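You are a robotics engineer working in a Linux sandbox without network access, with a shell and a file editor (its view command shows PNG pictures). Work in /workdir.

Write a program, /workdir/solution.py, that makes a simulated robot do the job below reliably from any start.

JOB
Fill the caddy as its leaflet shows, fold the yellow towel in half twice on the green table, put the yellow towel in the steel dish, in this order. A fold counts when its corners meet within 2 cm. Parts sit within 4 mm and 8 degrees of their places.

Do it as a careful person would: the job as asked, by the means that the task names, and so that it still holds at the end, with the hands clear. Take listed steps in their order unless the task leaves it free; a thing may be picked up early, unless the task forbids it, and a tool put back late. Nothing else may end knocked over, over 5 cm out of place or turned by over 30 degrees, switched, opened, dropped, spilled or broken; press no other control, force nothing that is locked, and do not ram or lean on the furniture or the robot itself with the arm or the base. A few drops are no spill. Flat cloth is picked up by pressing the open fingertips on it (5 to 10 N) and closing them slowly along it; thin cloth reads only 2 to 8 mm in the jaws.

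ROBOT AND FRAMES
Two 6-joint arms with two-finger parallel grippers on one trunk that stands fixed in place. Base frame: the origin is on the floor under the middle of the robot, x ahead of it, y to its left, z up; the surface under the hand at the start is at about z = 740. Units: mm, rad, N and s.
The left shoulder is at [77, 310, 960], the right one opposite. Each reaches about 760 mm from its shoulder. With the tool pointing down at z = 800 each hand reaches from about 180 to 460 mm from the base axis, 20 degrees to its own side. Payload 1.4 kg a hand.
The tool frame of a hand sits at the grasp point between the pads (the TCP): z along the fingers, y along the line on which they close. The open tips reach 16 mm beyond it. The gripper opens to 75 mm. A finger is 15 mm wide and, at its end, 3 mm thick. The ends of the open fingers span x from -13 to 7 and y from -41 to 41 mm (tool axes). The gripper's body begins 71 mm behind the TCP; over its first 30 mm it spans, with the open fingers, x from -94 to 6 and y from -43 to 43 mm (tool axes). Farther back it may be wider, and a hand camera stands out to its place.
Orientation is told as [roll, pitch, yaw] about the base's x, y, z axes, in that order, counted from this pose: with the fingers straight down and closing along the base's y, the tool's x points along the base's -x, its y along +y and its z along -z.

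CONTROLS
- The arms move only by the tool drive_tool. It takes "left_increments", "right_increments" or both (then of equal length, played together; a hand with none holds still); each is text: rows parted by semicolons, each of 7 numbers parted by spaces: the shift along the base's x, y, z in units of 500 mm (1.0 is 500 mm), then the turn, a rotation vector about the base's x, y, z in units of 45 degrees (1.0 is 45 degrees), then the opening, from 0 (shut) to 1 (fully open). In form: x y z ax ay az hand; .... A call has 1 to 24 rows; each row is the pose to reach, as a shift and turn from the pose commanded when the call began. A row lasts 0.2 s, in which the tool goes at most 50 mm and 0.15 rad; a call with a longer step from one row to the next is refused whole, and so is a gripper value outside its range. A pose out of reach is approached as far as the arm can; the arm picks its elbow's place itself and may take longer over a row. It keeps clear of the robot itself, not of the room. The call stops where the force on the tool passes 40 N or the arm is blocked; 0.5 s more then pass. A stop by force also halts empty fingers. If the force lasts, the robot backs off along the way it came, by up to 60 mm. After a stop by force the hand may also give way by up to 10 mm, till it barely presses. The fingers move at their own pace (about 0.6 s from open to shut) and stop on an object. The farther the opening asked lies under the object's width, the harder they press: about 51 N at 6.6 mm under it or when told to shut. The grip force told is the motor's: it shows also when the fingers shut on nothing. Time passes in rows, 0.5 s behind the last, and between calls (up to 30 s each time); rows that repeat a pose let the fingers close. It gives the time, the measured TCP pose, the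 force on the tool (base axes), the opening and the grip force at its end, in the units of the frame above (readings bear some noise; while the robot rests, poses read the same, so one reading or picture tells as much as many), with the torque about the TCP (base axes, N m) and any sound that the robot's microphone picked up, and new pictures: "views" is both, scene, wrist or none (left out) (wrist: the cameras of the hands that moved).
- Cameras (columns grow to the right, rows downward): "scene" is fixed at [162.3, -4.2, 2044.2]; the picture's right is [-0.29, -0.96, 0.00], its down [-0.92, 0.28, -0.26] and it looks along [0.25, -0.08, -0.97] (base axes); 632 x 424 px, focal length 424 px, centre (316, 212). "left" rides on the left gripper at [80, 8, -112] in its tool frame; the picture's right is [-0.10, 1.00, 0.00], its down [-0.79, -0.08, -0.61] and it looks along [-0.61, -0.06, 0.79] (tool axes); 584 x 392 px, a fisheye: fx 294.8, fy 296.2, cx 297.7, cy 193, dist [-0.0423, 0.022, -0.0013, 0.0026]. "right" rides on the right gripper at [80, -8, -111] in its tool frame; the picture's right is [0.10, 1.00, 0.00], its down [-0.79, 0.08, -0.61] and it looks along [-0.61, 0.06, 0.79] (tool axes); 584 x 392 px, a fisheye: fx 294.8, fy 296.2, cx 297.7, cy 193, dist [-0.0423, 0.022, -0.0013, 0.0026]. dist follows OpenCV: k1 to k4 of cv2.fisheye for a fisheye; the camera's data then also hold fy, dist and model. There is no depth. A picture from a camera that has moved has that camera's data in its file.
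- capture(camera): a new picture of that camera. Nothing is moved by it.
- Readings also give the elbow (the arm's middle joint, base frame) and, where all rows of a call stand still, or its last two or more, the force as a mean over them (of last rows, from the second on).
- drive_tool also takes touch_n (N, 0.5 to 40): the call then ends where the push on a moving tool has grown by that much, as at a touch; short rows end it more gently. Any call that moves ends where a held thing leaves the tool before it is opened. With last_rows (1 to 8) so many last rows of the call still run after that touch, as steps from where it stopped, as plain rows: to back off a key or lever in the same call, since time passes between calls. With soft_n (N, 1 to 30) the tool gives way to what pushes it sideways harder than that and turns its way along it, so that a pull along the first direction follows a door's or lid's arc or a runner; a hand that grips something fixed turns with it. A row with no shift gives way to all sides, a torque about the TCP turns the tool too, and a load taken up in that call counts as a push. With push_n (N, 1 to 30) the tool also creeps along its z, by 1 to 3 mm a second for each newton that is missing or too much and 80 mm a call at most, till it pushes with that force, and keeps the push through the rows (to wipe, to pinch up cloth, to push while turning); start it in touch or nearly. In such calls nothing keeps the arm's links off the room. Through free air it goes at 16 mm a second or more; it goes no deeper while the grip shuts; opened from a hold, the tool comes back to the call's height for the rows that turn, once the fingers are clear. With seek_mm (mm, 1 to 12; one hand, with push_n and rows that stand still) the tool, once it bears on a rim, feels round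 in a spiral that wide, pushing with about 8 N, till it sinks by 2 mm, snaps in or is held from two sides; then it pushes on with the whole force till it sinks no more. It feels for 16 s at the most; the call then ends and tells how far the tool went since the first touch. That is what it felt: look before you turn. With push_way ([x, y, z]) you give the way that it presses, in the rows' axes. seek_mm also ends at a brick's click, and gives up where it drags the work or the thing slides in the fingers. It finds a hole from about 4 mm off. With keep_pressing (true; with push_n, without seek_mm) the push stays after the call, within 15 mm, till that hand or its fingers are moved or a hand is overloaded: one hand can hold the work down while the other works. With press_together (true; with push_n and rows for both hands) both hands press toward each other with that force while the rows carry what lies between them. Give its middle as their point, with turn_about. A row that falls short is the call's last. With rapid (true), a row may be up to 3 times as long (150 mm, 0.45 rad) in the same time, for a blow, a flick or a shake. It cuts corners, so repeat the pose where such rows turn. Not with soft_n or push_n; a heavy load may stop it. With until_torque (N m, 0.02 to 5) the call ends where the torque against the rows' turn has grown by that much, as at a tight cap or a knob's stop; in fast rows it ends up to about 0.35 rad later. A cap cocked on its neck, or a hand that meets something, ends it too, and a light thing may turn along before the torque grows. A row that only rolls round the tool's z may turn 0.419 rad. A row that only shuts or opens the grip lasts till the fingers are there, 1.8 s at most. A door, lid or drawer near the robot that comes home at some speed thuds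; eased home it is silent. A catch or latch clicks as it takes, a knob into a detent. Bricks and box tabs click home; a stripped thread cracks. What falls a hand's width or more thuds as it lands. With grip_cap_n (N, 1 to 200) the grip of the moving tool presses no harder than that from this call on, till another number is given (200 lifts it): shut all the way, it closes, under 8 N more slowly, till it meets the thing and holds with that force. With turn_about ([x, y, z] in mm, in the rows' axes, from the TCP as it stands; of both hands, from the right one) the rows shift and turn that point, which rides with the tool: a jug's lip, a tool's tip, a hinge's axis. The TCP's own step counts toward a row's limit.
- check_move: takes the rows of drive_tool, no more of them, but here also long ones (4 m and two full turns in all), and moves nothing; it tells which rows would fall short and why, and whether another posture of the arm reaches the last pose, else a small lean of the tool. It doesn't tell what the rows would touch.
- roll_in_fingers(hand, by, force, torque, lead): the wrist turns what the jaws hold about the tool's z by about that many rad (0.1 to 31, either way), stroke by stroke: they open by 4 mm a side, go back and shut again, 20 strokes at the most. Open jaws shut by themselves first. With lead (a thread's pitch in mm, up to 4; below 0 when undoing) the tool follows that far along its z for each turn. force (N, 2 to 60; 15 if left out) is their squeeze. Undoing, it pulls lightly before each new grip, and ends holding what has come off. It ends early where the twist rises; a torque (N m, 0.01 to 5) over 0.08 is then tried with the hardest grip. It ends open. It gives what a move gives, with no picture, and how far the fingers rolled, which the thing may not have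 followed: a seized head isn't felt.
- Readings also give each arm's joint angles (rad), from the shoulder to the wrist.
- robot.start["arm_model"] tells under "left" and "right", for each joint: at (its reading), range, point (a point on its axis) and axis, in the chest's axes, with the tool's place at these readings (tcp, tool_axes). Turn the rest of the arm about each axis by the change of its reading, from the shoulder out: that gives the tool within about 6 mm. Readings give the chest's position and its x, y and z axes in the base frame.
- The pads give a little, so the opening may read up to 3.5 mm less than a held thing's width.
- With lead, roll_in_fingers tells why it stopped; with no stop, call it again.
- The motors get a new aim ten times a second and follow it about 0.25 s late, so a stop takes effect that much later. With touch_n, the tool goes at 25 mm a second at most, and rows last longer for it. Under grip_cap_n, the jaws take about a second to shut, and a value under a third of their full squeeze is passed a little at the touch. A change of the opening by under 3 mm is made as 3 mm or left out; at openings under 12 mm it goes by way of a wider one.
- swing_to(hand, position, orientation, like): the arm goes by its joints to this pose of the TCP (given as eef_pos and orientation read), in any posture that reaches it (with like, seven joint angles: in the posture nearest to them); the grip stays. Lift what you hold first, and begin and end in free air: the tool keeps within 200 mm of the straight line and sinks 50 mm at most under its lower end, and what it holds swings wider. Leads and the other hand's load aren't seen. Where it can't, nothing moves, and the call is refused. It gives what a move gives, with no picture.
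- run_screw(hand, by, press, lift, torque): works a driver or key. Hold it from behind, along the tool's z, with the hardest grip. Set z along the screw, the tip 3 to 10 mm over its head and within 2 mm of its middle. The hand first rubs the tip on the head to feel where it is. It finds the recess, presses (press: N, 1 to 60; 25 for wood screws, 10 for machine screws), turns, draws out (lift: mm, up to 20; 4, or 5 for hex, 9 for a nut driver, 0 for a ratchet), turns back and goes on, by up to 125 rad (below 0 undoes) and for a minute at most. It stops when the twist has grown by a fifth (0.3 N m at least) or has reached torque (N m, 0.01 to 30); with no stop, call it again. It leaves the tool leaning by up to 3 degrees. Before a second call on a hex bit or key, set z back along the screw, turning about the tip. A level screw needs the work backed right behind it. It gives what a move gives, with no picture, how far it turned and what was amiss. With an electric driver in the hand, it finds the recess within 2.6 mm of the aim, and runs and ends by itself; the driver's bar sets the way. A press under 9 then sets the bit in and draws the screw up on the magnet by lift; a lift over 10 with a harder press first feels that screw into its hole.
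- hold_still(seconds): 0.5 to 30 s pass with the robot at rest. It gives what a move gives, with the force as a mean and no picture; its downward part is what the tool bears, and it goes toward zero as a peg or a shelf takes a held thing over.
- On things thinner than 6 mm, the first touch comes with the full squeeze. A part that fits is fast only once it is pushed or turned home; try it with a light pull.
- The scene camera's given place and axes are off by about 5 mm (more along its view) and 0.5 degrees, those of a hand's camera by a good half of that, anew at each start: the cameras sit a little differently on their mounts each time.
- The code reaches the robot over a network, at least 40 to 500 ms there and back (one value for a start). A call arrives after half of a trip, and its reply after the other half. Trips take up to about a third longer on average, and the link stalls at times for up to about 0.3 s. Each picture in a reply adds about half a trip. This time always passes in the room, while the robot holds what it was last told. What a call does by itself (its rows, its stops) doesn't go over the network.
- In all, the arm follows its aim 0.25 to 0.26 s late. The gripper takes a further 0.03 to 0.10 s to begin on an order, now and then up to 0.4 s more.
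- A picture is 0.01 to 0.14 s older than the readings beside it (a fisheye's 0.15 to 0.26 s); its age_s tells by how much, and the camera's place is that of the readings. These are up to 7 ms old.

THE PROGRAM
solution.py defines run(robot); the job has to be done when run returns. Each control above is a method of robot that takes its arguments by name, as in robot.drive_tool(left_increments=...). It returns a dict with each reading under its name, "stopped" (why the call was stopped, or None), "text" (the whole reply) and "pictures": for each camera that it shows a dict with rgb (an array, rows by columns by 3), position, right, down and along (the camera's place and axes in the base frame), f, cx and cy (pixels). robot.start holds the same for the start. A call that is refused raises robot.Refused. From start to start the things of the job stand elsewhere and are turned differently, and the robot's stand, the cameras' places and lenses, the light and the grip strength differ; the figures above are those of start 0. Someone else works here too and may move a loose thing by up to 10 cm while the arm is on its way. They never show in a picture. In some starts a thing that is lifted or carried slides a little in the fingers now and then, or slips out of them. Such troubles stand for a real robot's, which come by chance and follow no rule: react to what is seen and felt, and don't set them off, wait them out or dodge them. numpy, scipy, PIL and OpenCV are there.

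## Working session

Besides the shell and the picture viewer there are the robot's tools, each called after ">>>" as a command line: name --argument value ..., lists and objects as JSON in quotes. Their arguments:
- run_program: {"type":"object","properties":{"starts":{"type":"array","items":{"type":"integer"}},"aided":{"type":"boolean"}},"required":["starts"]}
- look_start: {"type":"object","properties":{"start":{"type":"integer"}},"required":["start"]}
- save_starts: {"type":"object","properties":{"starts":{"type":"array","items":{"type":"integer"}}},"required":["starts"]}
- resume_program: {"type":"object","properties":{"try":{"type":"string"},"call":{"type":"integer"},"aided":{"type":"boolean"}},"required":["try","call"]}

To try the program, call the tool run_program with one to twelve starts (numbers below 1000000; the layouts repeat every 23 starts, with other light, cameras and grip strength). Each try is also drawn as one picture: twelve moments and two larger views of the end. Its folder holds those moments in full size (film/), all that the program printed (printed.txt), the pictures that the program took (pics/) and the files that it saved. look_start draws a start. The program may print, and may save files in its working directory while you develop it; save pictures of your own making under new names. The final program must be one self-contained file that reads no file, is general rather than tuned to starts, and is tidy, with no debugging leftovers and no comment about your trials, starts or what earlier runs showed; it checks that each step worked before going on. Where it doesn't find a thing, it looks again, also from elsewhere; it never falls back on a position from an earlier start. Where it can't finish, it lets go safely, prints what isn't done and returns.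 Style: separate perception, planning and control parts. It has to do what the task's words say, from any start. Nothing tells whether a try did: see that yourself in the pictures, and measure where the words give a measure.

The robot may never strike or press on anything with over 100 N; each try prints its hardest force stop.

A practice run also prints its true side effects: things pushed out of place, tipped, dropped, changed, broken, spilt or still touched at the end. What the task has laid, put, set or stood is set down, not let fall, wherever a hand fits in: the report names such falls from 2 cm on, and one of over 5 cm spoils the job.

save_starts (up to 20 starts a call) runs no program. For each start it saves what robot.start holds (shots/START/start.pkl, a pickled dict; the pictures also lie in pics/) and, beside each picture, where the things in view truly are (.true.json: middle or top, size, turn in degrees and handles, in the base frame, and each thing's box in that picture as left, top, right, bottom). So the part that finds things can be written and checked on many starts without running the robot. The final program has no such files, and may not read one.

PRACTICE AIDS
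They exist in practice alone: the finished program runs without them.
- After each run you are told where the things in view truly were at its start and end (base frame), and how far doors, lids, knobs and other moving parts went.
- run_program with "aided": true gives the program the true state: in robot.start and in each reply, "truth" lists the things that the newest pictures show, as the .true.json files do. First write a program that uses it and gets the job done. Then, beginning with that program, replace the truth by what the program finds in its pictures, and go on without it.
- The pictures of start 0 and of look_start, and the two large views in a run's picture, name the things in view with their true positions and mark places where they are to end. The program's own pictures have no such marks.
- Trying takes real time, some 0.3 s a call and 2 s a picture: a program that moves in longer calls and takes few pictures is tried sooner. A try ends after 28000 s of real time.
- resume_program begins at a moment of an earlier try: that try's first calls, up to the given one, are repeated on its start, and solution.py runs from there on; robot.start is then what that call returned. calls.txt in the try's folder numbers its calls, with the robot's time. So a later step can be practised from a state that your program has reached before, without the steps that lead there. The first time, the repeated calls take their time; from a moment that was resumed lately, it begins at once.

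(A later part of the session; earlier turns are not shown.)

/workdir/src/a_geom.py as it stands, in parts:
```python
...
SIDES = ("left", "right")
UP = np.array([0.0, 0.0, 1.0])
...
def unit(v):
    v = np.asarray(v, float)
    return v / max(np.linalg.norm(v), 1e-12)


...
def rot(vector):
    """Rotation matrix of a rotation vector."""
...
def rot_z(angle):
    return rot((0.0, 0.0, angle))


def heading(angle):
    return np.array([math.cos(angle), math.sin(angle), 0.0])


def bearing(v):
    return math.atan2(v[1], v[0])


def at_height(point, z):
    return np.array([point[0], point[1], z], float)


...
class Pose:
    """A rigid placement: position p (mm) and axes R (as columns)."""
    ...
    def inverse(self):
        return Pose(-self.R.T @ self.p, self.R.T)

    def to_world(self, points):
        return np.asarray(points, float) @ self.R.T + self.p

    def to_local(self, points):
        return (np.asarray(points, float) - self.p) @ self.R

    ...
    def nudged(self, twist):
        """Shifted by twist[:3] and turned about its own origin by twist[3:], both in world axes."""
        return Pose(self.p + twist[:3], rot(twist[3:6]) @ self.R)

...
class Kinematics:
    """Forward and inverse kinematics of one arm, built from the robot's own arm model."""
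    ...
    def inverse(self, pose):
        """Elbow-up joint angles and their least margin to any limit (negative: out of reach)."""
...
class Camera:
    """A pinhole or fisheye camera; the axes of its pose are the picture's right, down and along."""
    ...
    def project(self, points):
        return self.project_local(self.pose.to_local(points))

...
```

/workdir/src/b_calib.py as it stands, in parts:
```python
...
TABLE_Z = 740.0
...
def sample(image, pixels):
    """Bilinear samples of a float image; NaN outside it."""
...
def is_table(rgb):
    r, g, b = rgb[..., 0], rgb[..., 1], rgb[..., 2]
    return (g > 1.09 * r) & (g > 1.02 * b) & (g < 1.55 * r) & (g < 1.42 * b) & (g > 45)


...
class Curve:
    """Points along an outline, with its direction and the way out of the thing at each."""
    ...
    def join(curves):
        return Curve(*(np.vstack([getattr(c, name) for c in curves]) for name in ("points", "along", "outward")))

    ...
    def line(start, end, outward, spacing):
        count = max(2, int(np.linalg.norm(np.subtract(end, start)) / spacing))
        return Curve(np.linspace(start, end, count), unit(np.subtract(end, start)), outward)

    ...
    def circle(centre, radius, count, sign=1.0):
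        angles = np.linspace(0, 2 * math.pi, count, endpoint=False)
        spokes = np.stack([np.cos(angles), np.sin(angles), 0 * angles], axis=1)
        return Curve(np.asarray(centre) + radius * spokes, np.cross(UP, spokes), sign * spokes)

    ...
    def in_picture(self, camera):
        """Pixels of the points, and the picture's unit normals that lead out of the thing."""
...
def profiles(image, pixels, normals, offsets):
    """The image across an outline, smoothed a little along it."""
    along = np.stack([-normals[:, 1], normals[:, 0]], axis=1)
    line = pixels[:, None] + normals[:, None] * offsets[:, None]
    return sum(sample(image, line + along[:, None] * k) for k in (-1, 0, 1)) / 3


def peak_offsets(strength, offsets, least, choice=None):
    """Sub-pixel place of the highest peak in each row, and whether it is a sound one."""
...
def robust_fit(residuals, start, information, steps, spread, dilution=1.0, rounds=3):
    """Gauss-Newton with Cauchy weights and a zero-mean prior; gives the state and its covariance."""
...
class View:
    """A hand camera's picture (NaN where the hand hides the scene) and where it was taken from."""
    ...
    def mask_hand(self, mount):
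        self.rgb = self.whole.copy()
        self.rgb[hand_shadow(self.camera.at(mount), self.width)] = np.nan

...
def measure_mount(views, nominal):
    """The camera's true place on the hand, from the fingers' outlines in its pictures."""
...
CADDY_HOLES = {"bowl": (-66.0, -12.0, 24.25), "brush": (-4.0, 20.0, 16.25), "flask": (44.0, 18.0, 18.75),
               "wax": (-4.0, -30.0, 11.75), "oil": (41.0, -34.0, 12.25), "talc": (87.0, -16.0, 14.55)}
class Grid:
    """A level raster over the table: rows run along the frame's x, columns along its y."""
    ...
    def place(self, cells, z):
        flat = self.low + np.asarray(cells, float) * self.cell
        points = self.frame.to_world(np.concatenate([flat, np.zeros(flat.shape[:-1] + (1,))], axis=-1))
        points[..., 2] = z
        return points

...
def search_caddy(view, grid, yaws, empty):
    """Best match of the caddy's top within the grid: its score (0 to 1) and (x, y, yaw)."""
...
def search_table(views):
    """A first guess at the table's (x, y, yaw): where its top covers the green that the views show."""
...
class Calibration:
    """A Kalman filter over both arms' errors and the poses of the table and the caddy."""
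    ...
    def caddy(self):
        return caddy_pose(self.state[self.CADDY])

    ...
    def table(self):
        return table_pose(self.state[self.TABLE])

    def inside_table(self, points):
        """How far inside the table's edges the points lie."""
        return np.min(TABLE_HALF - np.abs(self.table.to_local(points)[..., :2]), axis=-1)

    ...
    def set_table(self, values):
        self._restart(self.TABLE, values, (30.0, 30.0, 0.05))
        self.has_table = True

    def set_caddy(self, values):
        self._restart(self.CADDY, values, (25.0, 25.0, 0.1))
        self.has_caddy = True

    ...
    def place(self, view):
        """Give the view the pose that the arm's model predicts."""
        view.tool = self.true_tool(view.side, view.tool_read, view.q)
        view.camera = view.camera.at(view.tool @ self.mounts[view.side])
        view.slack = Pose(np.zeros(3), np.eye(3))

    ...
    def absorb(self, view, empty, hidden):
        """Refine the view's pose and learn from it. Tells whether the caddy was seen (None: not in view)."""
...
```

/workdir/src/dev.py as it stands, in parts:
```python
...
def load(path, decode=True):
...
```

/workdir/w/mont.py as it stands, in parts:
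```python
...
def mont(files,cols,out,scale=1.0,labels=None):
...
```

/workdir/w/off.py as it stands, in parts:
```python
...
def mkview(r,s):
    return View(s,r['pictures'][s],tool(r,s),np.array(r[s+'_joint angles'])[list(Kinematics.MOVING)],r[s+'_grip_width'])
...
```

View /workdir/w/a.png

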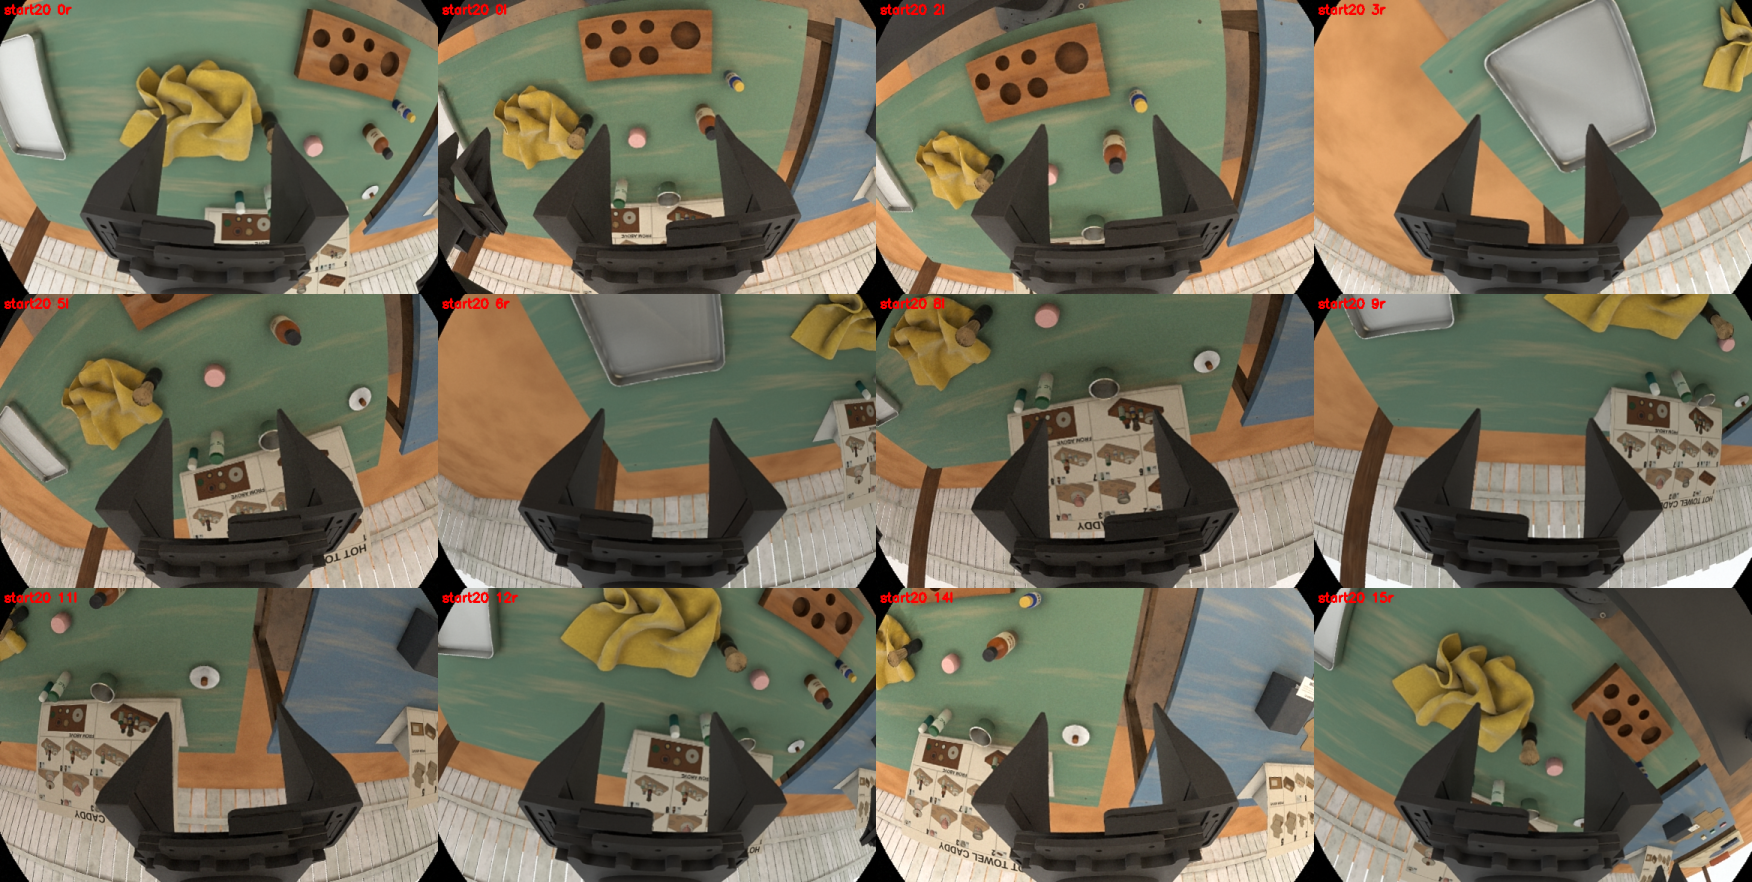

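```bash
cd /workdir; cat > src/c_things.py <<'E'
from b_calib import *  # build: drop

# ======================================================================================
# Perception: solid things on the table
# ======================================================================================
# Each colour as mean and spread of log(red/green), log(blue/green) and log(green).
COLOURS = {
    "table": ((-0.21, -0.14, 4.92), (0.05, 0.04, 0.2)),
    "mirror": ((-0.15, -0.15, 4.6), (0.08, 0.08, 0.35)),
    "steel": ((0.0, 0.0, 5.0), (0.07, 0.07, 0.4)),
    "inside": ((0.02, 0.0, 4.6), (0.07, 0.07, 0.4)),
    "white": ((0.0, 0.0, 5.2), (0.07, 0.07, 0.25)),
    "mint": ((-0.06, -0.05, 5.1), (0.07, 0.07, 0.3)),
    "cream": ((0.03, -0.15, 5.1), (0.07, 0.08, 0.3)),
    "pink": ((0.2, 0.03, 5.0), (0.08, 0.07, 0.3)),
    "teal": ((-0.9, 0.0, 4.3), (0.35, 0.1, 0.3)),
    "blue": ((-0.3, 0.7, 3.9), (0.2, 0.25, 0.35)),
    "yellow": ((0.17, -0.7, 5.0), (0.08, 0.2, 0.3)),
    "green": ((-0.5, -0.35, 4.4), (0.2, 0.15, 0.3)),
    "amber": ((0.55, -0.6, 4.1), (0.2, 0.3, 0.35)),
    "brown": ((0.4, -0.4, 4.3), (0.15, 0.2, 0.35)),
    "tan": ((0.17, -0.3, 4.7), (0.08, 0.12, 0.3)),
    "black": ((0.0, 0.03, 3.9), (0.1, 0.1, 0.35)),
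}
COLOUR_NAMES = list(COLOURS)
COLOUR_MEANS, COLOUR_SPREADS = np.array(list(COLOURS.values())).transpose(1, 0, 2)
TABLE_COLOUR, MIRROR_COLOUR, NOTHING = 0, 1, -1


def tones(rgb):
    logs = np.log(rgb + 10.0)
    return np.stack([logs[..., 0] - logs[..., 1], logs[..., 2] - logs[..., 1], logs[..., 1]], axis=-1)


def likeness(rgb, colour):
    """How well pixels suit a colour (an index, or an array of them): from 0 to 1."""
    return (1.0 + np.sum(((tones(rgb) - COLOUR_MEANS[colour]) / COLOUR_SPREADS[colour]) ** 2, axis=-1) / 8.0) ** -3


def line_of_sight(eye, points):
    """Unit rays from the eye to the points, and their lengths."""
    rays = np.asarray(points, float) - eye
    lengths = np.linalg.norm(rays, axis=-1)
    return rays / lengths[..., None], lengths


class Block:
    """A convex solid, given by the normals of its faces and their distances from the pose's origin."""

    def __init__(self, pose, normals, distances):
        self.pose, self.normals, self.distances = pose, np.array(normals, float), np.array(distances, float)

    @staticmethod
    def box(pose, half):
        return Block(pose, np.vstack([np.eye(3), -np.eye(3)]), np.tile(half, 2))

    def distance(self, points):
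        return np.max(self.pose.to_local(points) @ self.normals.T - self.distances, axis=-1)

    def hides(self, eye, points, slack=2.0):
        start = self.normals @ self.pose.to_local(eye) - self.distances - slack
        rise = self.pose.to_local(points) @ self.normals.T - self.distances - slack - start
        share = -start / np.where(np.abs(rise) < 1e-9, 1e-9, rise)
        enter, leave = np.where(rise < 0, share, 0.0).max(axis=-1), np.where(rise < 0, 1.0, share).min(axis=-1)
        return enter < np.minimum(leave, 0.97)


class Shape:
    """A round body, outlined by (radius, height, colour of the stretch that ends there) from its foot up."""

    def __init__(self, *outline):
        self.corners = np.array([corner[:2] for corner in outline], float)
        self.colours = np.array([COLOUR_NAMES.index(corner[2]) for corner in outline[1:]] + [NOTHING])
        self.radius, self.height = self.corners.max(axis=0)
        self.outside = self.corners[:int(np.argmax(self.corners[:, 1])) + 1]

    def radius_at(self, z):
        return np.interp(z, self.outside[:, 1], self.outside[:, 0])

    def cast(self, eye, rays):
        """How far unit rays from the eye (own frame) go till they meet the body, and the colours that they meet."""
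        (r0, z0), (dr, dz) = self.corners[:-1].T, np.diff(self.corners, axis=0).T
        dz = np.where(np.abs(dz) < 0.01, 0.01, dz)
        radius, growth = r0 + dr / dz * (eye[2] - z0), dr / dz * rays[..., 2:]
        a = np.sum(rays[..., :2] ** 2, axis=-1, keepdims=True) - growth ** 2
        b = (rays[..., :2] @ eye[:2])[..., None] - radius * growth
        square = b * b - a * (eye[:2] @ eye[:2] - radius ** 2)
        depths = np.full(square.shape, np.inf)
        for sign in (1.0, -1.0):
            depth = (sign * np.sqrt(np.maximum(square, 0.0)) - b) / np.where(np.abs(a) < 1e-12, 1e-12, a)
            share = (eye[2] + depth * rays[..., 2:] - z0) / dz
            depths = np.where((square > 0) & (share >= 0) & (share <= 1) & (depth > 0), np.minimum(depth, depths), depths)
        depth = depths.min(axis=-1)
        return depth, self.colours[np.where(np.isfinite(depth), depths.argmin(axis=-1), -1)]

    def curves(self, eye):
        """The rims, and the lines along which the sides turn away from the eye (own frame)."""
        curves = [Curve.circle((0.0, 0.0, z), r, int(2.5 * r) + 8) for r, z in self.corners if r > 0]
        for (r0, z0), (r1, z1) in zip(self.outside[:-1], self.outside[1:]):
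            cosine = (r0 + (r1 - r0) * (eye[2] - z0) / max(z1 - z0, 1e-6)) / math.hypot(eye[0], eye[1])
            for sign in (1.0, -1.0) if abs(cosine) < 1 and z1 - z0 > 2.5 else ():
                spoke = heading(bearing(eye) + sign * math.acos(cosine))
                ends = r0 * spoke + z0 * UP, r1 * spoke + z1 * UP
                curves.append(Curve.line(0.9 * ends[0] + 0.1 * ends[1], 0.1 * ends[0] + 0.9 * ends[1], spoke, 2.5))
        return Curve.join(curves)

    @functools.lru_cache(maxsize=None)
    def spots(self, elevation):
        """Points that a far eye toward +x sees at this elevation, on the body and just beside it, with their colours."""
        back, up = rot((0.0, -elevation, 0.0))[:, [0, 2]].T
        span = 2 * self.radius * math.sin(elevation) + self.height * math.cos(elevation)
        step = math.sqrt(2 * self.radius * span / 55)
        plane = np.mgrid[-14:15, -14:15].transpose(1, 2, 0) * step @ np.array([(0.0, 1.0, 0.0), up])
        eye = self.height / 2 * UP + 350.0 * back
        rays = line_of_sight(eye, plane + self.height / 2 * UP)[0]
        depth, colours = self.cast(eye, rays)
        gap, nearest = ndimage.distance_transform_edt(colours == NOTHING, return_indices=True)
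        beside = (gap > 1.1) & (gap < 2.1) & (np.indices(gap.shape).sum(axis=0) % 2 == 0)
        points = eye + rays * depth[tuple(nearest)][..., None]
        return points[gap == 0], colours[gap == 0], points[beside], colours[tuple(nearest)][beside]


SHAPES = {
    "bowl": Shape((0, 0), (23.5, 0, "mirror"), (23.5, 20, "mirror"), (28.5, 25, "mirror"), (28.7, 40.5, "mirror"),
                  (27.5, 42, "white"), (25.5, 41.5, "white"), (25.5, 27, "inside"), (20.5, 22, "inside"),
                  (20.5, 3, "inside"), (0, 3, "inside")),
    "soap": Shape((0, 0), (17, 0, "pink"), (18.5, 2, "pink"), (18.5, 24, "pink"), (17, 26, "pink"), (0, 26, "pink")),
    "lid": Shape((0, 0), (24.7, 0, "mirror"), (24.7, 5, "mirror"), (29.5, 5.5, "mirror"), (29.5, 6.5, "white"),
                 (6.5, 11, "white"), (6.5, 24.5, "brown"), (5, 26, "brown"), (0, 26, "brown")),
    "wax": Shape((0, 0), (10, 0, "teal"), (11, 1.5, "teal"), (11, 33, "teal"), (10.2, 33, "teal"), (10.2, 52, "white"),
                 (7, 56, "white"), (0, 56, "white")),
    "oil": Shape((0, 0), (10.3, 0, "blue"), (11.5, 1.5, "blue"), (11.5, 17, "blue"), (11.5, 38, "cream"),
                 (11.5, 45, "blue"), (7.5, 49, "blue"), (8.8, 49.5, "yellow"), (8.8, 63, "yellow"), (7.8, 64, "yellow"),
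                 (0, 64, "yellow")),
    "talc": Shape((0, 0), (12.6, 0, "mirror"), (13.8, 1.5, "mirror"), (13.8, 19, "steel"), (13.8, 57, "mint"),
                  (13.8, 65, "steel"), (14, 65.1, "green"), (14, 73, "green"), (11, 75, "green"), (0, 75, "green")),
    "flask": Shape((0, 0), (16.5, 0, "amber"), (18, 2, "amber"), (18, 19, "amber"), (18, 51, "cream"), (18, 62, "amber"),
                   (8, 73, "amber"), (8, 76, "amber"), (10.5, 76.5, "black"), (10.5, 89, "black"), (9.5, 90, "black"),
                   (0, 90, "black")),
    "brush": Shape((0, 0), (14, 0, "black"), (15.5, 2, "black"), (15.5, 22, "black"), (12.5, 32, "black"),
                   (14, 40, "black"), (11.5, 46, "black"), (10.5, 46.1, "black"), (17, 80, "tan"), (11, 88, "tan"),
                   (0, 91, "tan")),
}


class Solid:
    """A round body at its place."""

    def __init__(self, shape, pose):
        self.shape, self.pose = shape, pose

    @staticmethod
    def standing(shape, point, z=TABLE_Z):
        return Solid(shape, Pose(at_height(point, z), np.eye(3)))

    def distance(self, points):
        local = self.pose.to_local(points)
        spot = np.stack([np.hypot(local[..., 0], local[..., 1]), local[..., 2]], axis=-1)
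        corners = np.vstack([self.shape.outside, (0.0, self.shape.height)])
        offsets, sides = spot[..., None, :] - corners[:-1], np.diff(corners, axis=0)
        share = np.clip(np.sum(offsets * sides, axis=-1) / (np.sum(sides ** 2, axis=-1) + 1e-9), 0.0, 1.0)
        gap = np.linalg.norm(offsets - share[..., None] * sides, axis=-1).min(axis=-1)
        within = (spot[..., 0] < self.shape.radius_at(spot[..., 1])) & (np.abs(spot[..., 1] / self.shape.height - 0.5) < 0.5)
        return np.where(within, -gap, gap)

    def hides(self, eye, points, slack=2.0):
        eye = self.pose.to_local(eye)
        rays, lengths = line_of_sight(eye, self.pose.to_local(points))
        middle = self.shape.height / 2 * UP - eye
        near = np.linalg.norm(np.cross(rays, middle), axis=-1) < math.hypot(self.shape.height / 2, self.shape.radius) + slack
        hidden = np.zeros(lengths.shape, bool)
        for shift in np.array([(1, 0, 0.7), (-1, 0, 0.7), (0, 1, -0.7), (0, -1, -0.7)]) * slack if near.any() else ():
            hidden[near] |= self.shape.cast(eye + shift, rays[near])[0] < lengths[near] - slack - 1.0
        return hidden


def hidden_by(things):
    """A test of which points these things hide from an eye."""
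    def hidden(eye, points):
        return np.any([np.zeros(np.shape(points)[:-1], bool)] + [thing.hides(eye, points) for thing in things], axis=0)
    return hidden


def part_evidence(view, shape, feet):
    """For each place of the foot: how well the view agrees with the part (-1 to 1), and the weight of that."""
    sight, lengths = line_of_sight(view.camera.pose.p, feet + shape.height / 2 * UP)
    levels = np.round(np.arcsin(-sight[:, 2]) / 0.2).astype(int)
    agreement, weight = np.zeros(len(feet)), np.zeros(len(feet))
    for level in np.unique(levels[(levels >= 2) & (lengths < 650)]):
        chosen = (levels == level) & (lengths < 650)
        back = -sight[chosen] * (1, 1, 0) / (np.hypot(sight[chosen, 0], sight[chosen, 1])[:, None] + 1e-9)
        axes = np.stack([back, np.cross(UP, back), np.broadcast_to(UP, back.shape)], axis=1)
        on, on_colours, beside, beside_colours = shape.spots(min(level * 0.2, 1.5))
        on, on_colours = on[on_colours != MIRROR_COLOUR], on_colours[on_colours != MIRROR_COLOUR]
        inner, outer = (view.colours(feet[chosen, None] + points @ axes) for points in (on, beside))
        shares = np.bincount(on_colours)[on_colours] ** -0.5
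        shares /= shares.sum()
        fits = np.sqrt(likeness(inner, on_colours)) * (1.0 - likeness(inner, TABLE_COLOUR))
        spills = np.sqrt(likeness(outer, beside_colours)) * (1.0 - np.sqrt(likeness(outer, TABLE_COLOUR)))
        seen = np.isfinite(fits) @ shares
        agreement[chosen] = np.nan_to_num(fits) @ shares / (seen + 1e-6) - 0.7 * np.nan_to_num(spills).mean(axis=1)
        weight[chosen] = seen ** 2 * (300.0 / np.maximum(lengths[chosen], 250.0)) ** 2
    return agreement, weight


def search_part(views, shape, feet):
    """The likeliest of these places for the part's foot: how well the views agree with it, and the place."""
    def scores(places):
        agreement, weight = np.array([part_evidence(view, shape, places) for view in views]).transpose(1, 0, 2)
        return np.sum(agreement * weight, axis=0) / (weight.sum(axis=0) + 0.15)

    best = feet[np.argsort(-scores(feet))[:8]]
    fine = (best[:, None] + [(x, y, 0.0) for x in (-2.0, 0.0, 2.0) for y in (-2.0, 0.0, 2.0)]).reshape(-1, 3)
    values = scores(fine)
    return float(values.max()), fine[values.argmax()]


def part_edges(view, solid, reach, hidden):
    """Points on the part's visible outlines, where the picture has their edges, the normals, and how many were sought."""
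    camera, eye = view.camera, solid.pose.to_local(view.camera.pose.p)
    curve = solid.shape.curves(eye)
    placed = curve.placed(solid.pose)
    pixels, normals = placed.in_picture(camera)
    rays = camera.rays(pixels + normals * np.array([-1.5, -0.2, 0.2, 1.5])[:, None, None]) @ solid.pose.R
    depths, colours = solid.shape.cast(eye, rays)
    sought = (colours[1] != colours[2]) & (colours[0] == colours[1]) & (colours[2] == colours[3])
    sought &= depths[1:3].min(axis=0) > np.linalg.norm(curve.points - eye, axis=1) - 5.0
    sought &= (colours.max(axis=0) > MIRROR_COLOUR) & np.isfinite(sample(view.rgb, pixels)[:, 0])
    sought &= ~hidden(camera.pose.p, placed.points)
    pixels, normals, colours = pixels[sought], normals[sought], colours[:, sought]
    offsets = np.arange(-reach - 2.0, reach + 2.01, 0.5)
    values = profiles(view.rgb, pixels, normals, offsets)
    strength = np.linalg.norm(values[:, 2:-6] - values[:, 6:-2], axis=-1)
    choice = np.sqrt(strength)
    for colour, other_colour, part in ((colours[0], colours[3], values[:, :-8]), (colours[3], colours[0], values[:, 8:])):
        choice *= np.where(colour[:, None] == NOTHING, 1.0 - 0.8 * likeness(part, other_colour[:, None]),
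                           0.03 + np.sqrt(likeness(part, colour[:, None])))
    shift, sound = peak_offsets(strength, offsets[4:-4], 14.0, choice)
    sound &= np.nan_to_num(choice).max(axis=1, initial=0.0) > 0.6
    return curve.points[sought][sound], (pixels + normals * shift[:, None])[sound], normals[sound], len(sound)


def fit_part(views, solid, spread, hidden, reaches=(8.0, 4.0, 2.5, 2.0)):
    """Fit the part's pose, known to within `spread` (a covariance of its twist), to the views.

    Gives the part at its new place, and the share of its visible outlines that the pictures bear out.
    """
    state, information, share = np.zeros(6), np.linalg.inv(spread), 0.0
    for reach in reaches:
        trial = Solid(solid.shape, solid.pose.nudged(state))
        found = [part_edges(view, trial, reach, hidden) for view in views]
        if sum(len(edges[0]) for edges in found) < 8:
            return solid, 0.0

        def residuals(twist):
            pose = solid.pose.nudged(twist)
            return np.concatenate([np.sum((view.camera.project(pose.to_world(points)) - edges) * normals, axis=1)
                                   for view, (points, edges, normals, _) in zip(views, found)])

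        steps = np.array([0.01] * 3 + [1e-4] * 3)
        state, _, errors = robust_fit(residuals, state, information, steps, max(0.5, reach / 4), 2.0, 4)
        share = np.sum(np.abs(errors) < 1.0) / max(20, sum(edges[3] for edges in found))
    return Solid(solid.shape, solid.pose.nudged(state)), share


def on_level(shift, rise=0.05, tip=1e-4):
    """The covariance of a twist that mostly shifts a thing along the table."""
    return np.diag(np.square([shift, shift, rise, tip, tip, 1e-4]))
E
cat > w/off2.py <<'E'
"""offline: survey views -> calibration"""
import sys,pickle,time,json,glob; sys.path.insert(0,'/workdir/src'); sys.path.insert(0,'/workdir/w')
from c_things import *; import dev; from mont import mont; from truth import NAMES
from off import tool,mkview,nohide
def load_views(run):
    L=dev.load(f'/workdir/runs/{run}/log.pkl'); st=L[0][3]; T={}
    for l in L:
        for t in l[3].get('truth',[]): T.setdefault(t['name'],t)
    K={s:Kinematics(st['arm_model'][s],np.array(st['chest position'])) for s in SIDES}; cal=Calibration(K); V={}; nom={}; w={}
    for s in SIDES:
        v=mkview(st,s); nom[s]=v.tool_read.inverse()@v.camera.pose; cal.mounts[s]=measure_mount([v],nom[s])
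    for n,name,kw,r in L:
        for s in SIDES:
            w[s]=r.get(s+'_grip_width',w.get(s))
            if s in r['pictures']:
                p=r['pictures'][s]; read=Camera(p).pose@nom[s].inverse(); v=View(s,p,read,K[s].inverse(read)[0],w[s]); v.mask_hand(cal.mounts[s]); cal.place(v); V[n,s]=v
    return cal,V,T
def orient(cal,views,verbose=False):
    best=max((search_caddy(v,Grid((50,-500),(700,700),4.),np.arange(0,6.28,.1),CADDY_HOLES)+(k,) for k,v in enumerate(views[:4])),key=lambda b:b[0]); cal.set_caddy(best[1])
    f=[cal.absorb(v,CADDY_HOLES,nohide) for v in [views[best[2]]]+views[:best[2]]+views[best[2]+1:]]
    for v in views: cal.place(v)
    cal.set_table(search_table(views)); t0=cal.state[cal.TABLE].copy()
    g=[cal.absorb(v,CADDY_HOLES,nohide) for v in views]
    g=[cal.absorb(v,CADDY_HOLES,nohide) for v in views]
    if verbose: print(round(best[0],2),f,g,t0*[1,1,57.3])
if __name__=='__main__':
    for d in sorted(glob.glob('/workdir/runs/012_*'))[int(sys.argv[1])::2]:
        run=d.split('/')[-1]; t=time.time(); cal,V,T=load_views(run); orient(cal,list(V.values()),False)
        c=T['wooden caddy']; print(run,'cad err',(cal.state[cal.CADDY]*[1,1,57.3]-[*c['centre'][:2],c['yaw']%360]).round(1),'tab err',(cal.state[cal.TABLE]*[1,1,57.3]-[*T['green table']['top'][:2],0]).round(1),'%.0fs'%(time.time()-t))
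        for v in V.values(): v.whole=None
        pickle.dump((cal,V,T),open(f'/workdir/w/v_{run}.pkl','wb'))
E
python w/off2.py 0 > w/o0.txt & python w/off2.py 1; wait; cat w/o0.txt
```

```text
012_start1 cad err [ 0.6 -0.2 -0.6] tab err [-5.3 -3.9 -1. ] 5s
012_start13 cad err [-8.3  7.2  1. ] tab err [ 3.  10.5  0.8] 5s
012_start17 cad err [-5.9 -2.   0.3] tab err [-3.9  1.   0.3] 5s
012_start2 cad err [ 4.8 -3.9 -1.1] tab err [-2.8 -9.  -1.1] 5s
012_start3 cad err [-0.1 -0.  -0.2] tab err [-0.2 -0.2 -0.1] 4s
012_start8 cad err [-6.4 -1.5 -0.6] tab err [-2.6 -3.8 -0.6] 4s
012_start0 cad err [0.4 2.6 0.3] tab err [2.7 4.2 0.3] 4s
012_start12 cad err [6.3 5.8 1.6] tab err [14.5 13.2  1.3] 4s
012_start14 cad err [-6.5  2.3 -0.2] tab err [-5.1  3.9  0.1] 4s
012_start19 cad err [ 3.3 -2.9 -0.8] tab err [ 1.3 -4.  -0.4] 4s
012_start20 cad err [-11.5   4.9   0.6] tab err [-8.3  7.8  0.5] 4s
012_start5 cad err [-6.1 -1.5 -0.3] tab err [-8.6 -3.  -0.7] 4s
```

```bash
cd /workdir; cat > w/p2.py <<'E'
import sys; sys.path.insert(0,'/workdir/w')
from off2 import *
def gauge(cal,T):
    c=T['wooden caddy']; G=cal.caddy@Pose(at_height(c['centre'],CADDY_TOP),rot_z(math.radians(c['yaw']))).inverse(); return G
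def candidates(cal,views):
    g=Grid((100,-900),(800,700),4.); P=g.points(TABLE_Z); bare=np.zeros(g.shape)
    for v in views:
        s,l=line_of_sight(v.camera.pose.p,P); bare+=ndimage.binary_erosion((likeness(v.colours(P),0)>.5)&(s[...,2]<-.5))
    return P[(bare<2)&(cal.inside_table(P)>5)]
if __name__=='__main__':
  for f in sorted(glob.glob('/workdir/w/v_012*.pkl'))[int(sys.argv[1])::int(sys.argv[2])]:
    cal,V,T=pickle.load(open(f,'rb')); views=list(V.values()); G=gauge(cal,T); t=time.time()
    feet=candidates(cal,views); out=[]
    for n,sh in SHAPES.items():
        sc,p=search_part(views,sh,feet); tr=G.to_world(T[NAMES[n]]['centre'])
        s,share=fit_part(views,Solid.standing(sh,p),on_level(5),hidden_by([]))
        out.append('%s %.2f %.0f>%.0f %.2f'%(n[:2],sc,np.linalg.norm((p-tr)[:2]),np.linalg.norm((s.pose.p-tr)[:2]),share))
    print(f[-11:-4],len(feet),'|'.join(out),'%.0fs'%(time.time()-t),flush=True)
E
python w/p2.py 0 4 > w/o0.txt & python w/p2.py 1 4; wait; cat w/o0.txt
```

```text
_start1 24236 bo 0.65 2>2 0.83|so 0.69 1>2 0.66|li 0.72 2>3 0.93|wa 0.62 2>2 0.89|oi 0.59 2>2 0.73|ta 0.60 1>2 0.71|fl 0.58 2>3 0.71|br 0.68 1>1 0.72 19s
start17 22809 bo 0.63 1>1 0.73|so 0.68 1>0 0.71|li 0.77 2>3 0.71|wa 0.57 2>2 0.78|oi 0.55 2>2 0.74|ta 0.68 2>2 0.55|fl 0.56 4>3 0.60|br 0.65 2>1 0.68 17s
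_start3 30555 bo 0.60 4>2 0.83|so 0.68 3>1 0.71|li 0.77 3>3 0.83|wa 0.63 2>1 0.85|oi 0.56 1>1 0.70|ta 0.68 1>1 0.74|fl 0.57 0>1 0.68|br 0.67 3>2 0.62 24s
_start0 18961 bo 0.64 1>1 0.95|so 0.71 1>0 0.73|li 0.78 2>1 0.96|wa 0.58 1>1 0.78|oi 0.50 2>3 0.67|ta 0.57 1>1 0.68|fl 0.67 1>1 0.75|br 0.66 0>2 0.75 15s
start14 30859 bo 0.70 0>0 0.82|so 0.67 1>2 0.67|li 0.72 4>3 0.93|wa 0.59 3>3 0.89|oi 0.62 2>2 0.72|ta 0.67 2>1 0.69|fl 0.66 2>2 0.79|br 0.63 2>3 0.82 28s
start20 22597 bo 0.56 774>776 0.16|so 0.70 2>1 0.71|li 0.70 3>3 0.93|wa 0.45 5>2 0.79|oi 0.55 2>2 0.80|ta 0.55 3>2 0.66|fl 0.70 2>1 0.83|br 0.56 1>2 0.62 19s
```

```bash
cd /workdir; cat >> src/c_things.py <<'E'


DISH_HALF = np.array([142.5, 107.5, 15.0])
LEAFLET_HALF = np.array([96.5, 210.0])
LEAFLET_HEIGHT = 266.0


def top_view(views, points, colour):
    """How well the points suit a colour, as a mean over the views that see them, the steeper ones foremost."""
    total, weights = np.zeros(points.shape[:-1]), np.zeros(points.shape[:-1])
    for view in views:
        suits = np.sqrt(likeness(view.colours(points), COLOUR_NAMES.index(colour)))
        weight = np.isfinite(suits) * np.clip(-line_of_sight(view.camera.pose.p, points)[0][..., 2] - 0.3, 0, 1) ** 2
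        total, weights = total + np.nan_to_num(suits) * weight, weights + weight
    return total / (weights + 0.01)


def search_slab(layer, grid, yaws, half, ring):
    """The best match (score from -1 to 1, level pose) of a rectangle that is positive in the layer.

    `ring` tells for points in the rectangle's frame whether the layer is to be negative there.
    """
    cells = int((math.hypot(*half) + 30.0) / grid.cell)
    offsets = (np.stack(np.indices((2 * cells + 1,) * 2), axis=-1) - cells) * grid.cell
    best = (-np.inf, None)
    for yaw in yaws:
        local = offsets @ rot_z(yaw)[:2, :2]
        beyond = np.max(np.abs(local) - half, axis=-1)
        inside, outside = beyond < 0, (beyond > 0) & (beyond < 20.0) & ring(local)
        kernel = 0.5 * (inside / inside.sum() - outside / outside.sum())
        score = cv2.filter2D(layer.astype(np.float32), -1, kernel.astype(np.float32), borderType=cv2.BORDER_CONSTANT)
        cell = np.unravel_index(score.argmax(), score.shape)
        if score[cell] > best[0]:
            best = (float(score[cell]), Pose(grid.place(cell, TABLE_Z), rot_z(yaw)))
    return best


def table_grid(calibration, cell):
    return Grid(-TABLE_HALF, TABLE_HALF, cell, calibration.table)


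def search_dish(views, calibration):
    """The steel dish as a block, or None."""
    grid = table_grid(calibration, 4.0)
    points = grid.points(TABLE_Z + 22.0)
    layer = top_view(views, points, "steel") - top_view(views, points, "table")
    score, pose = search_slab(layer, grid, np.radians(np.arange(-90.0, 90.0, 3.0)), DISH_HALF[:2], lambda local: True)
    pose = grid.frame.R @ pose.R, pose.p
    return Block.box(Pose(pose[1] + DISH_HALF[2] * UP, pose[0]), DISH_HALF) if score > 0.35 else None, score


def search_leaflet(views, calibration):
    """The leaflet, which stands like a tent, as a block found by the foot of its front; or None."""
    grid = table_grid(calibration, 3.0)
    points = grid.points(TABLE_Z)
    layer = top_view(views, points, "paper") - top_view(views, points, "table")
    score, foot = search_slab(layer, grid, np.radians(np.arange(-50.0, 50.1, 2.0)), (7.0, LEAFLET_HALF[1]),
                              lambda local: local[..., 0] < 7.0)
    pose = Pose(foot.p, grid.frame.R @ foot.R) @ Pose((LEAFLET_HALF[0] - 7.0, 0.0, 0.0), np.eye(3))
    slope = unit((LEAFLET_HEIGHT, 0.0, LEAFLET_HALF[0]))
    faces = [slope, slope * (-1, 1, 1), (0, 1, 0), (0, -1, 0), UP]
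    distances = [LEAFLET_HALF[0] * slope[0]] * 2 + [LEAFLET_HALF[1]] * 2 + [LEAFLET_HEIGHT]
    return Block(pose, faces, distances) if score > 0.3 else None, score
E
sed -i 's/    "cream": ((0.03, -0.15, 5.1), (0.07, 0.08, 0.3)),/&\n    "paper": ((0.05, -0.08, 5.15), (0.06, 0.06, 0.25)),/' src/c_things.py
cat > w/p3.py <<'E'
import sys; sys.path.insert(0,'/workdir/w')
from p2 import *
ims=[]
for f in sorted(glob.glob('/workdir/w/v_012*.pkl')):
    cal,V,T=pickle.load(open(f,'rb')); views=list(V.values()); G=gauge(cal,T); t=time.time()
    d,s1=search_dish(views,cal); l,s2=search_leaflet(views,cal)
    td=G.to_world(T['steel dish'].get('top',T['steel dish'].get('centre'))); tl=G.to_world(T['caddy leaflet']['centre'])
    print(f[-11:-4],'%.2f %.2f'%(s1,s2),d and ((d.pose.p-td)[:2].round(),round(math.degrees(bearing(d.pose.R[:,0])))),l and ((l.pose.p-tl)[:2].round(),round(math.degrees(bearing(l.pose.R[:,0]))-T['caddy leaflet']['yaw']-90)),'%.1fs'%(time.time()-t))
    g=table_grid(cal,3.); P=g.points(TABLE_Z); ims.append((np.dstack([top_view(views,P,c) for c in ('steel','table','paper')])*255).astype(np.uint8)[::-1,::-1].copy())
mont(ims,4,'/workdir/w/a.png')
E
python w/p3.py
```

```text
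_start0 0.48 0.44 (array([ 6., -3.]), -3) (array([ 5., -1.]), 0) 1.4s
_start1 0.49 0.47 (array([-0., -7.]), -4) (array([5., 2.]), -2) 1.2s
start12 0.46 0.56 (array([ 2., -6.]), -2) (array([ 4., -3.]), 2) 1.3s
start13 0.49 0.50 (array([10., -3.]), -2) (array([ 4., -2.]), 1) 1.3s
start14 0.47 0.60 (array([13., -5.]), 0) (array([3., 6.]), 0) 1.2s
start17 0.48 0.42 (array([ 2., -5.]), -3) (array([ 6., -1.]), 1) 1.2s
start19 0.45 0.49 (array([10., -2.]), -3) (array([4., 2.]), 0) 1.2s
_start2 0.46 0.40 (array([ 5., -3.]), -4) (array([6., 5.]), -2) 1.2s
start20 0.49 0.38 (array([ 5., -3.]), -2) (array([ 5., -3.]), 1) 1.2s
_start3 0.48 0.43 (array([ 7., -7.]), -3) (array([ 7., -0.]), -1) 1.3s
_start5 0.49 0.43 (array([ 1., -6.]), -4) (array([ 4., -5.]), 0) 1.2s
_start8 0.48 0.45 (array([12., -3.]), -4) (array([5., 2.]), 0) 1.3s
```

View /workdir/w/a.png

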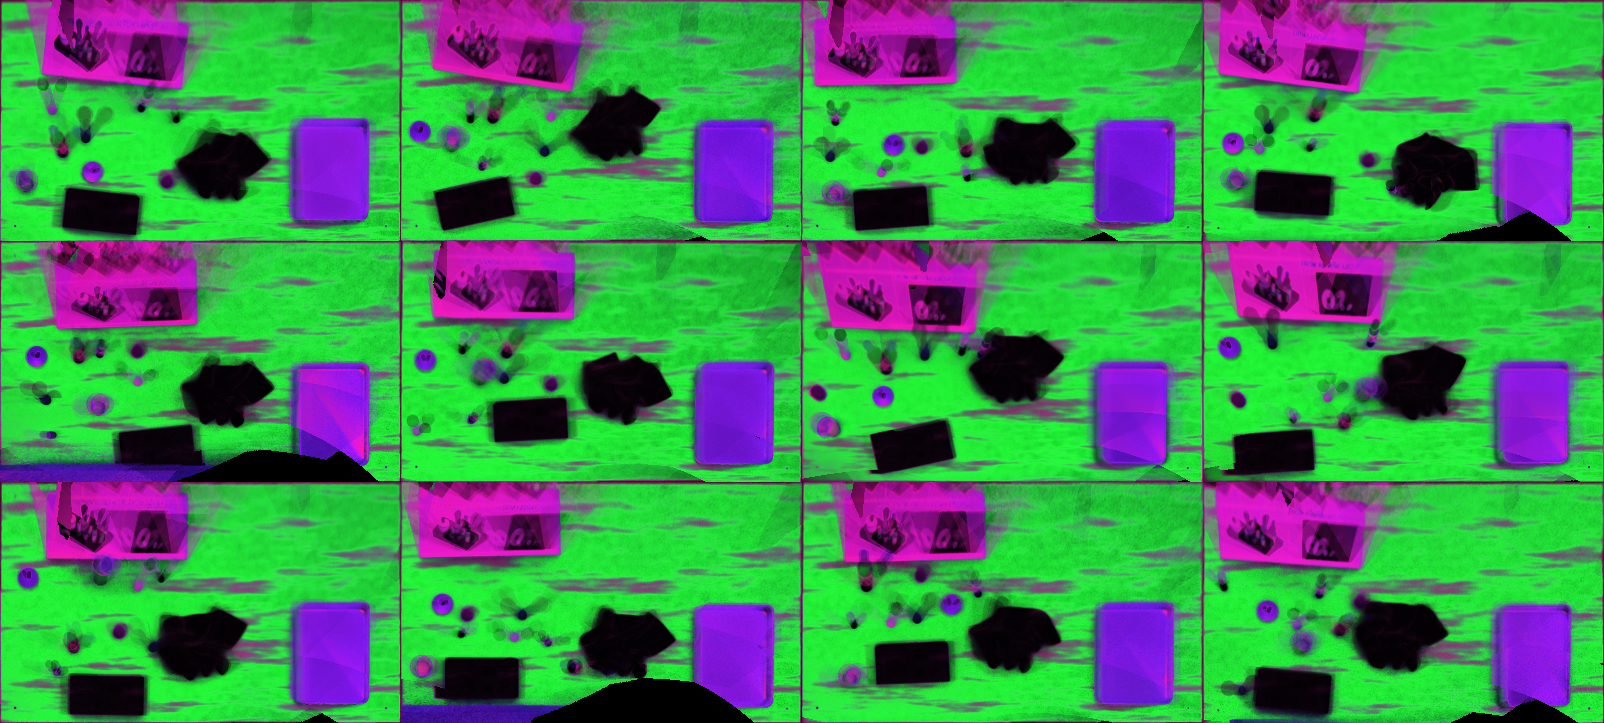

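```bash
cd /workdir; cat > w/p4.py <<'E'
import sys; sys.path.insert(0,'/workdir/w')
from p2 import *
acc={}
for f in sorted(glob.glob('/workdir/w/v_012*.pkl')):
    cal,V,T=pickle.load(open(f,'rb')); views=list(V.values()); G=gauge(cal,T)
    S={n:Solid.standing(sh,G.to_world(T[NAMES[n]]['centre'])) for n,sh in SHAPES.items()}
    for n,s in S.items():
        hid=hidden_by([o for k,o in S.items() if k!=n])
        for v in views:
            d,l=line_of_sight(v.camera.pose.p,s.pose.p)
            if l>480 or not np.isfinite(v.colours(s.pose.p[None]+[0,0,20])[0,0]): continue
            t,share=fit_part([v],s,on_level(4),hid,(4,2.5,2))
            if share<.4: continue
            c=v.camera.project(t.pose.p+[0,0,s.shape.height/2]); px=(np.mgrid[-40:41,-40:41].transpose(1,2,0)+c.round())
            eye=t.pose.to_local(v.camera.pose.p); rays=v.camera.rays(px); dep,col=s.shape.cast(eye,rays)
            core=(ndimage.minimum_filter(col,3)==ndimage.maximum_filter(col,3))&(col>=0); 
            thin=(col>=0)&~core
            for m,tag in ((core,''),):
                P=v.camera.pose.p+rays[m]*dep[m][:,None]; ok=~hid(v.camera.pose.p,P); to=tones(sample(v.rgb,px[m]))
                for k in np.unique(col[m]): acc.setdefault((n,COLOUR_NAMES[k]),[]).append(to[ok&(col[m]==k)&np.isfinite(to[:,0])])
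    for v in views:
        P=table_grid(cal,10.).points(740).reshape(-1,3); P=P[line_of_sight(v.camera.pose.p,P)[0][:,2]<-.5]; c=v.colours(P); acc.setdefault(('t','table'),[]).append(tones(c[is_table(c)]))
for k,a in acc.items():
    a=np.vstack(a); lo,m,hi=np.percentile(a,[10,50,90],axis=0); print(k,len(a),m.round(2),((hi-lo)/2.56).round(2))
E
python w/p4.py
cat > w/p5.py <<'E'
import sys; sys.path.insert(0,'/workdir/w')
from p2 import *
cal,V,T=pickle.load(open('/workdir/w/v006.pkl','rb'))
order=dict(bowl=9,lid=11,soap=13,wax=15,talc=17,brush=19,oil=21,flask=23)
ims=[]; k0=int(sys.argv[1])
for name,n in order.items():
    sh=SHAPES[name]; v=V[n+k0,'left']; s=Solid.standing(sh,T[NAMES[name]]['centre'])
    s,share=fit_part([v],s,on_level(6,2,.01),hidden_by([]),(14,8,4,2.5,2)); c=s.pose.p+UP*sh.height/2; print(name,round(share,2),s.pose.p.round(1))
    eye=v.camera.pose.p; d=unit(c-eye); r=unit(np.cross(d,UP)); u=np.cross(r,d)
    a,b=np.meshgrid(np.arange(-36,36,.16),np.arange(50,-50,-.16)); P=c+a[...,None]*r+b[...,None]*u
    im=(np.nan_to_num(sample(v.whole,v.camera.project(P)))*1.2).clip(0,255).astype(np.uint8)[...,::-1].copy()
    col=sh.cast(s.pose.to_local(eye),line_of_sight(eye,P)[0]@s.pose.R)[1]; e=(col!=np.roll(col,1,0))|(col!=np.roll(col,1,1)); im[e]=(0,0,255); ims.append(im)
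mont(ims,4,'/workdir/w/a.png')
E
python w/p5.py 1
```

```text
('bowl', 'mirror') 7410 [-0.23 -0.19  4.49] [0.04 0.03 0.14]
('bowl', 'inside') 33296 [ 0.02 -0.08  4.6 ] [0.02 0.03 0.19]
('bowl', 'white') 723 [-0.01 -0.01  5.28] [0.02 0.04 0.16]
('soap', 'pink') 28915 [0.23 0.   5.22] [0.03 0.03 0.3 ]
('lid', 'white') 33003 [-0.02  0.03  5.22] [0.02 0.03 0.17]
('lid', 'brown') 2642 [ 0.36 -0.37  4.58] [0.05 0.08 0.29]
('wax', 'white') 6890 [-0.02 -0.02  5.38] [0.02 0.02 0.16]
('wax', 'teal') 3980 [-0.62 -0.09  4.31] [0.16 0.04 0.16]
('talc', 'steel') 2863 [-0.01 -0.07  4.92] [0.02 0.02 0.18]
('talc', 'mint') 8937 [-0.09 -0.09  5.09] [0.02 0.02 0.14]
('talc', 'green') 12498 [-0.52 -0.3   4.71] [0.08 0.06 0.13]
('flask', 'cream') 10063 [ 0.06 -0.18  5.01] [0.04 0.03 0.16]
('flask', 'amber') 18763 [ 0.44 -0.38  4.34] [0.15 0.17 0.19]
('flask', 'black') 9065 [-0.02  0.04  4.24] [0.04 0.06 0.27]
('brush', 'tan') 28033 [ 0.17 -0.3   4.82] [0.03 0.03 0.14]
('brush', 'black') 17463 [-0.12 -0.08  3.72] [0.09 0.07 0.17]
('t', 'table') 290639 [-0.21 -0.14  4.94] [0.04 0.02 0.09]
('oil', 'cream') 2988 [ 0.03 -0.13  4.88] [0.02 0.04 0.22]
('oil', 'blue') 3772 [-0.25  0.46  4.08] [0.1  0.21 0.25]
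('oil', 'yellow') 5708 [ 0.16 -0.6   5.18] [0.03 0.1  0.16]
bowl 0.72 [332.1 273.  742.3]
lid 0.94 [452.6 241.4 742.2]
soap 0.84 [505.2  31.3 740.5]
wax 0.83 [471.8 104.9 739.5]
talc 0.75 [395.2 -56.3 742.8]
brush 0.46 [429.8 160.  741.1]
oil 0.57 [591.1  64.9 739.4]
flask 0.5 [579.6 220.6 738.3]
```

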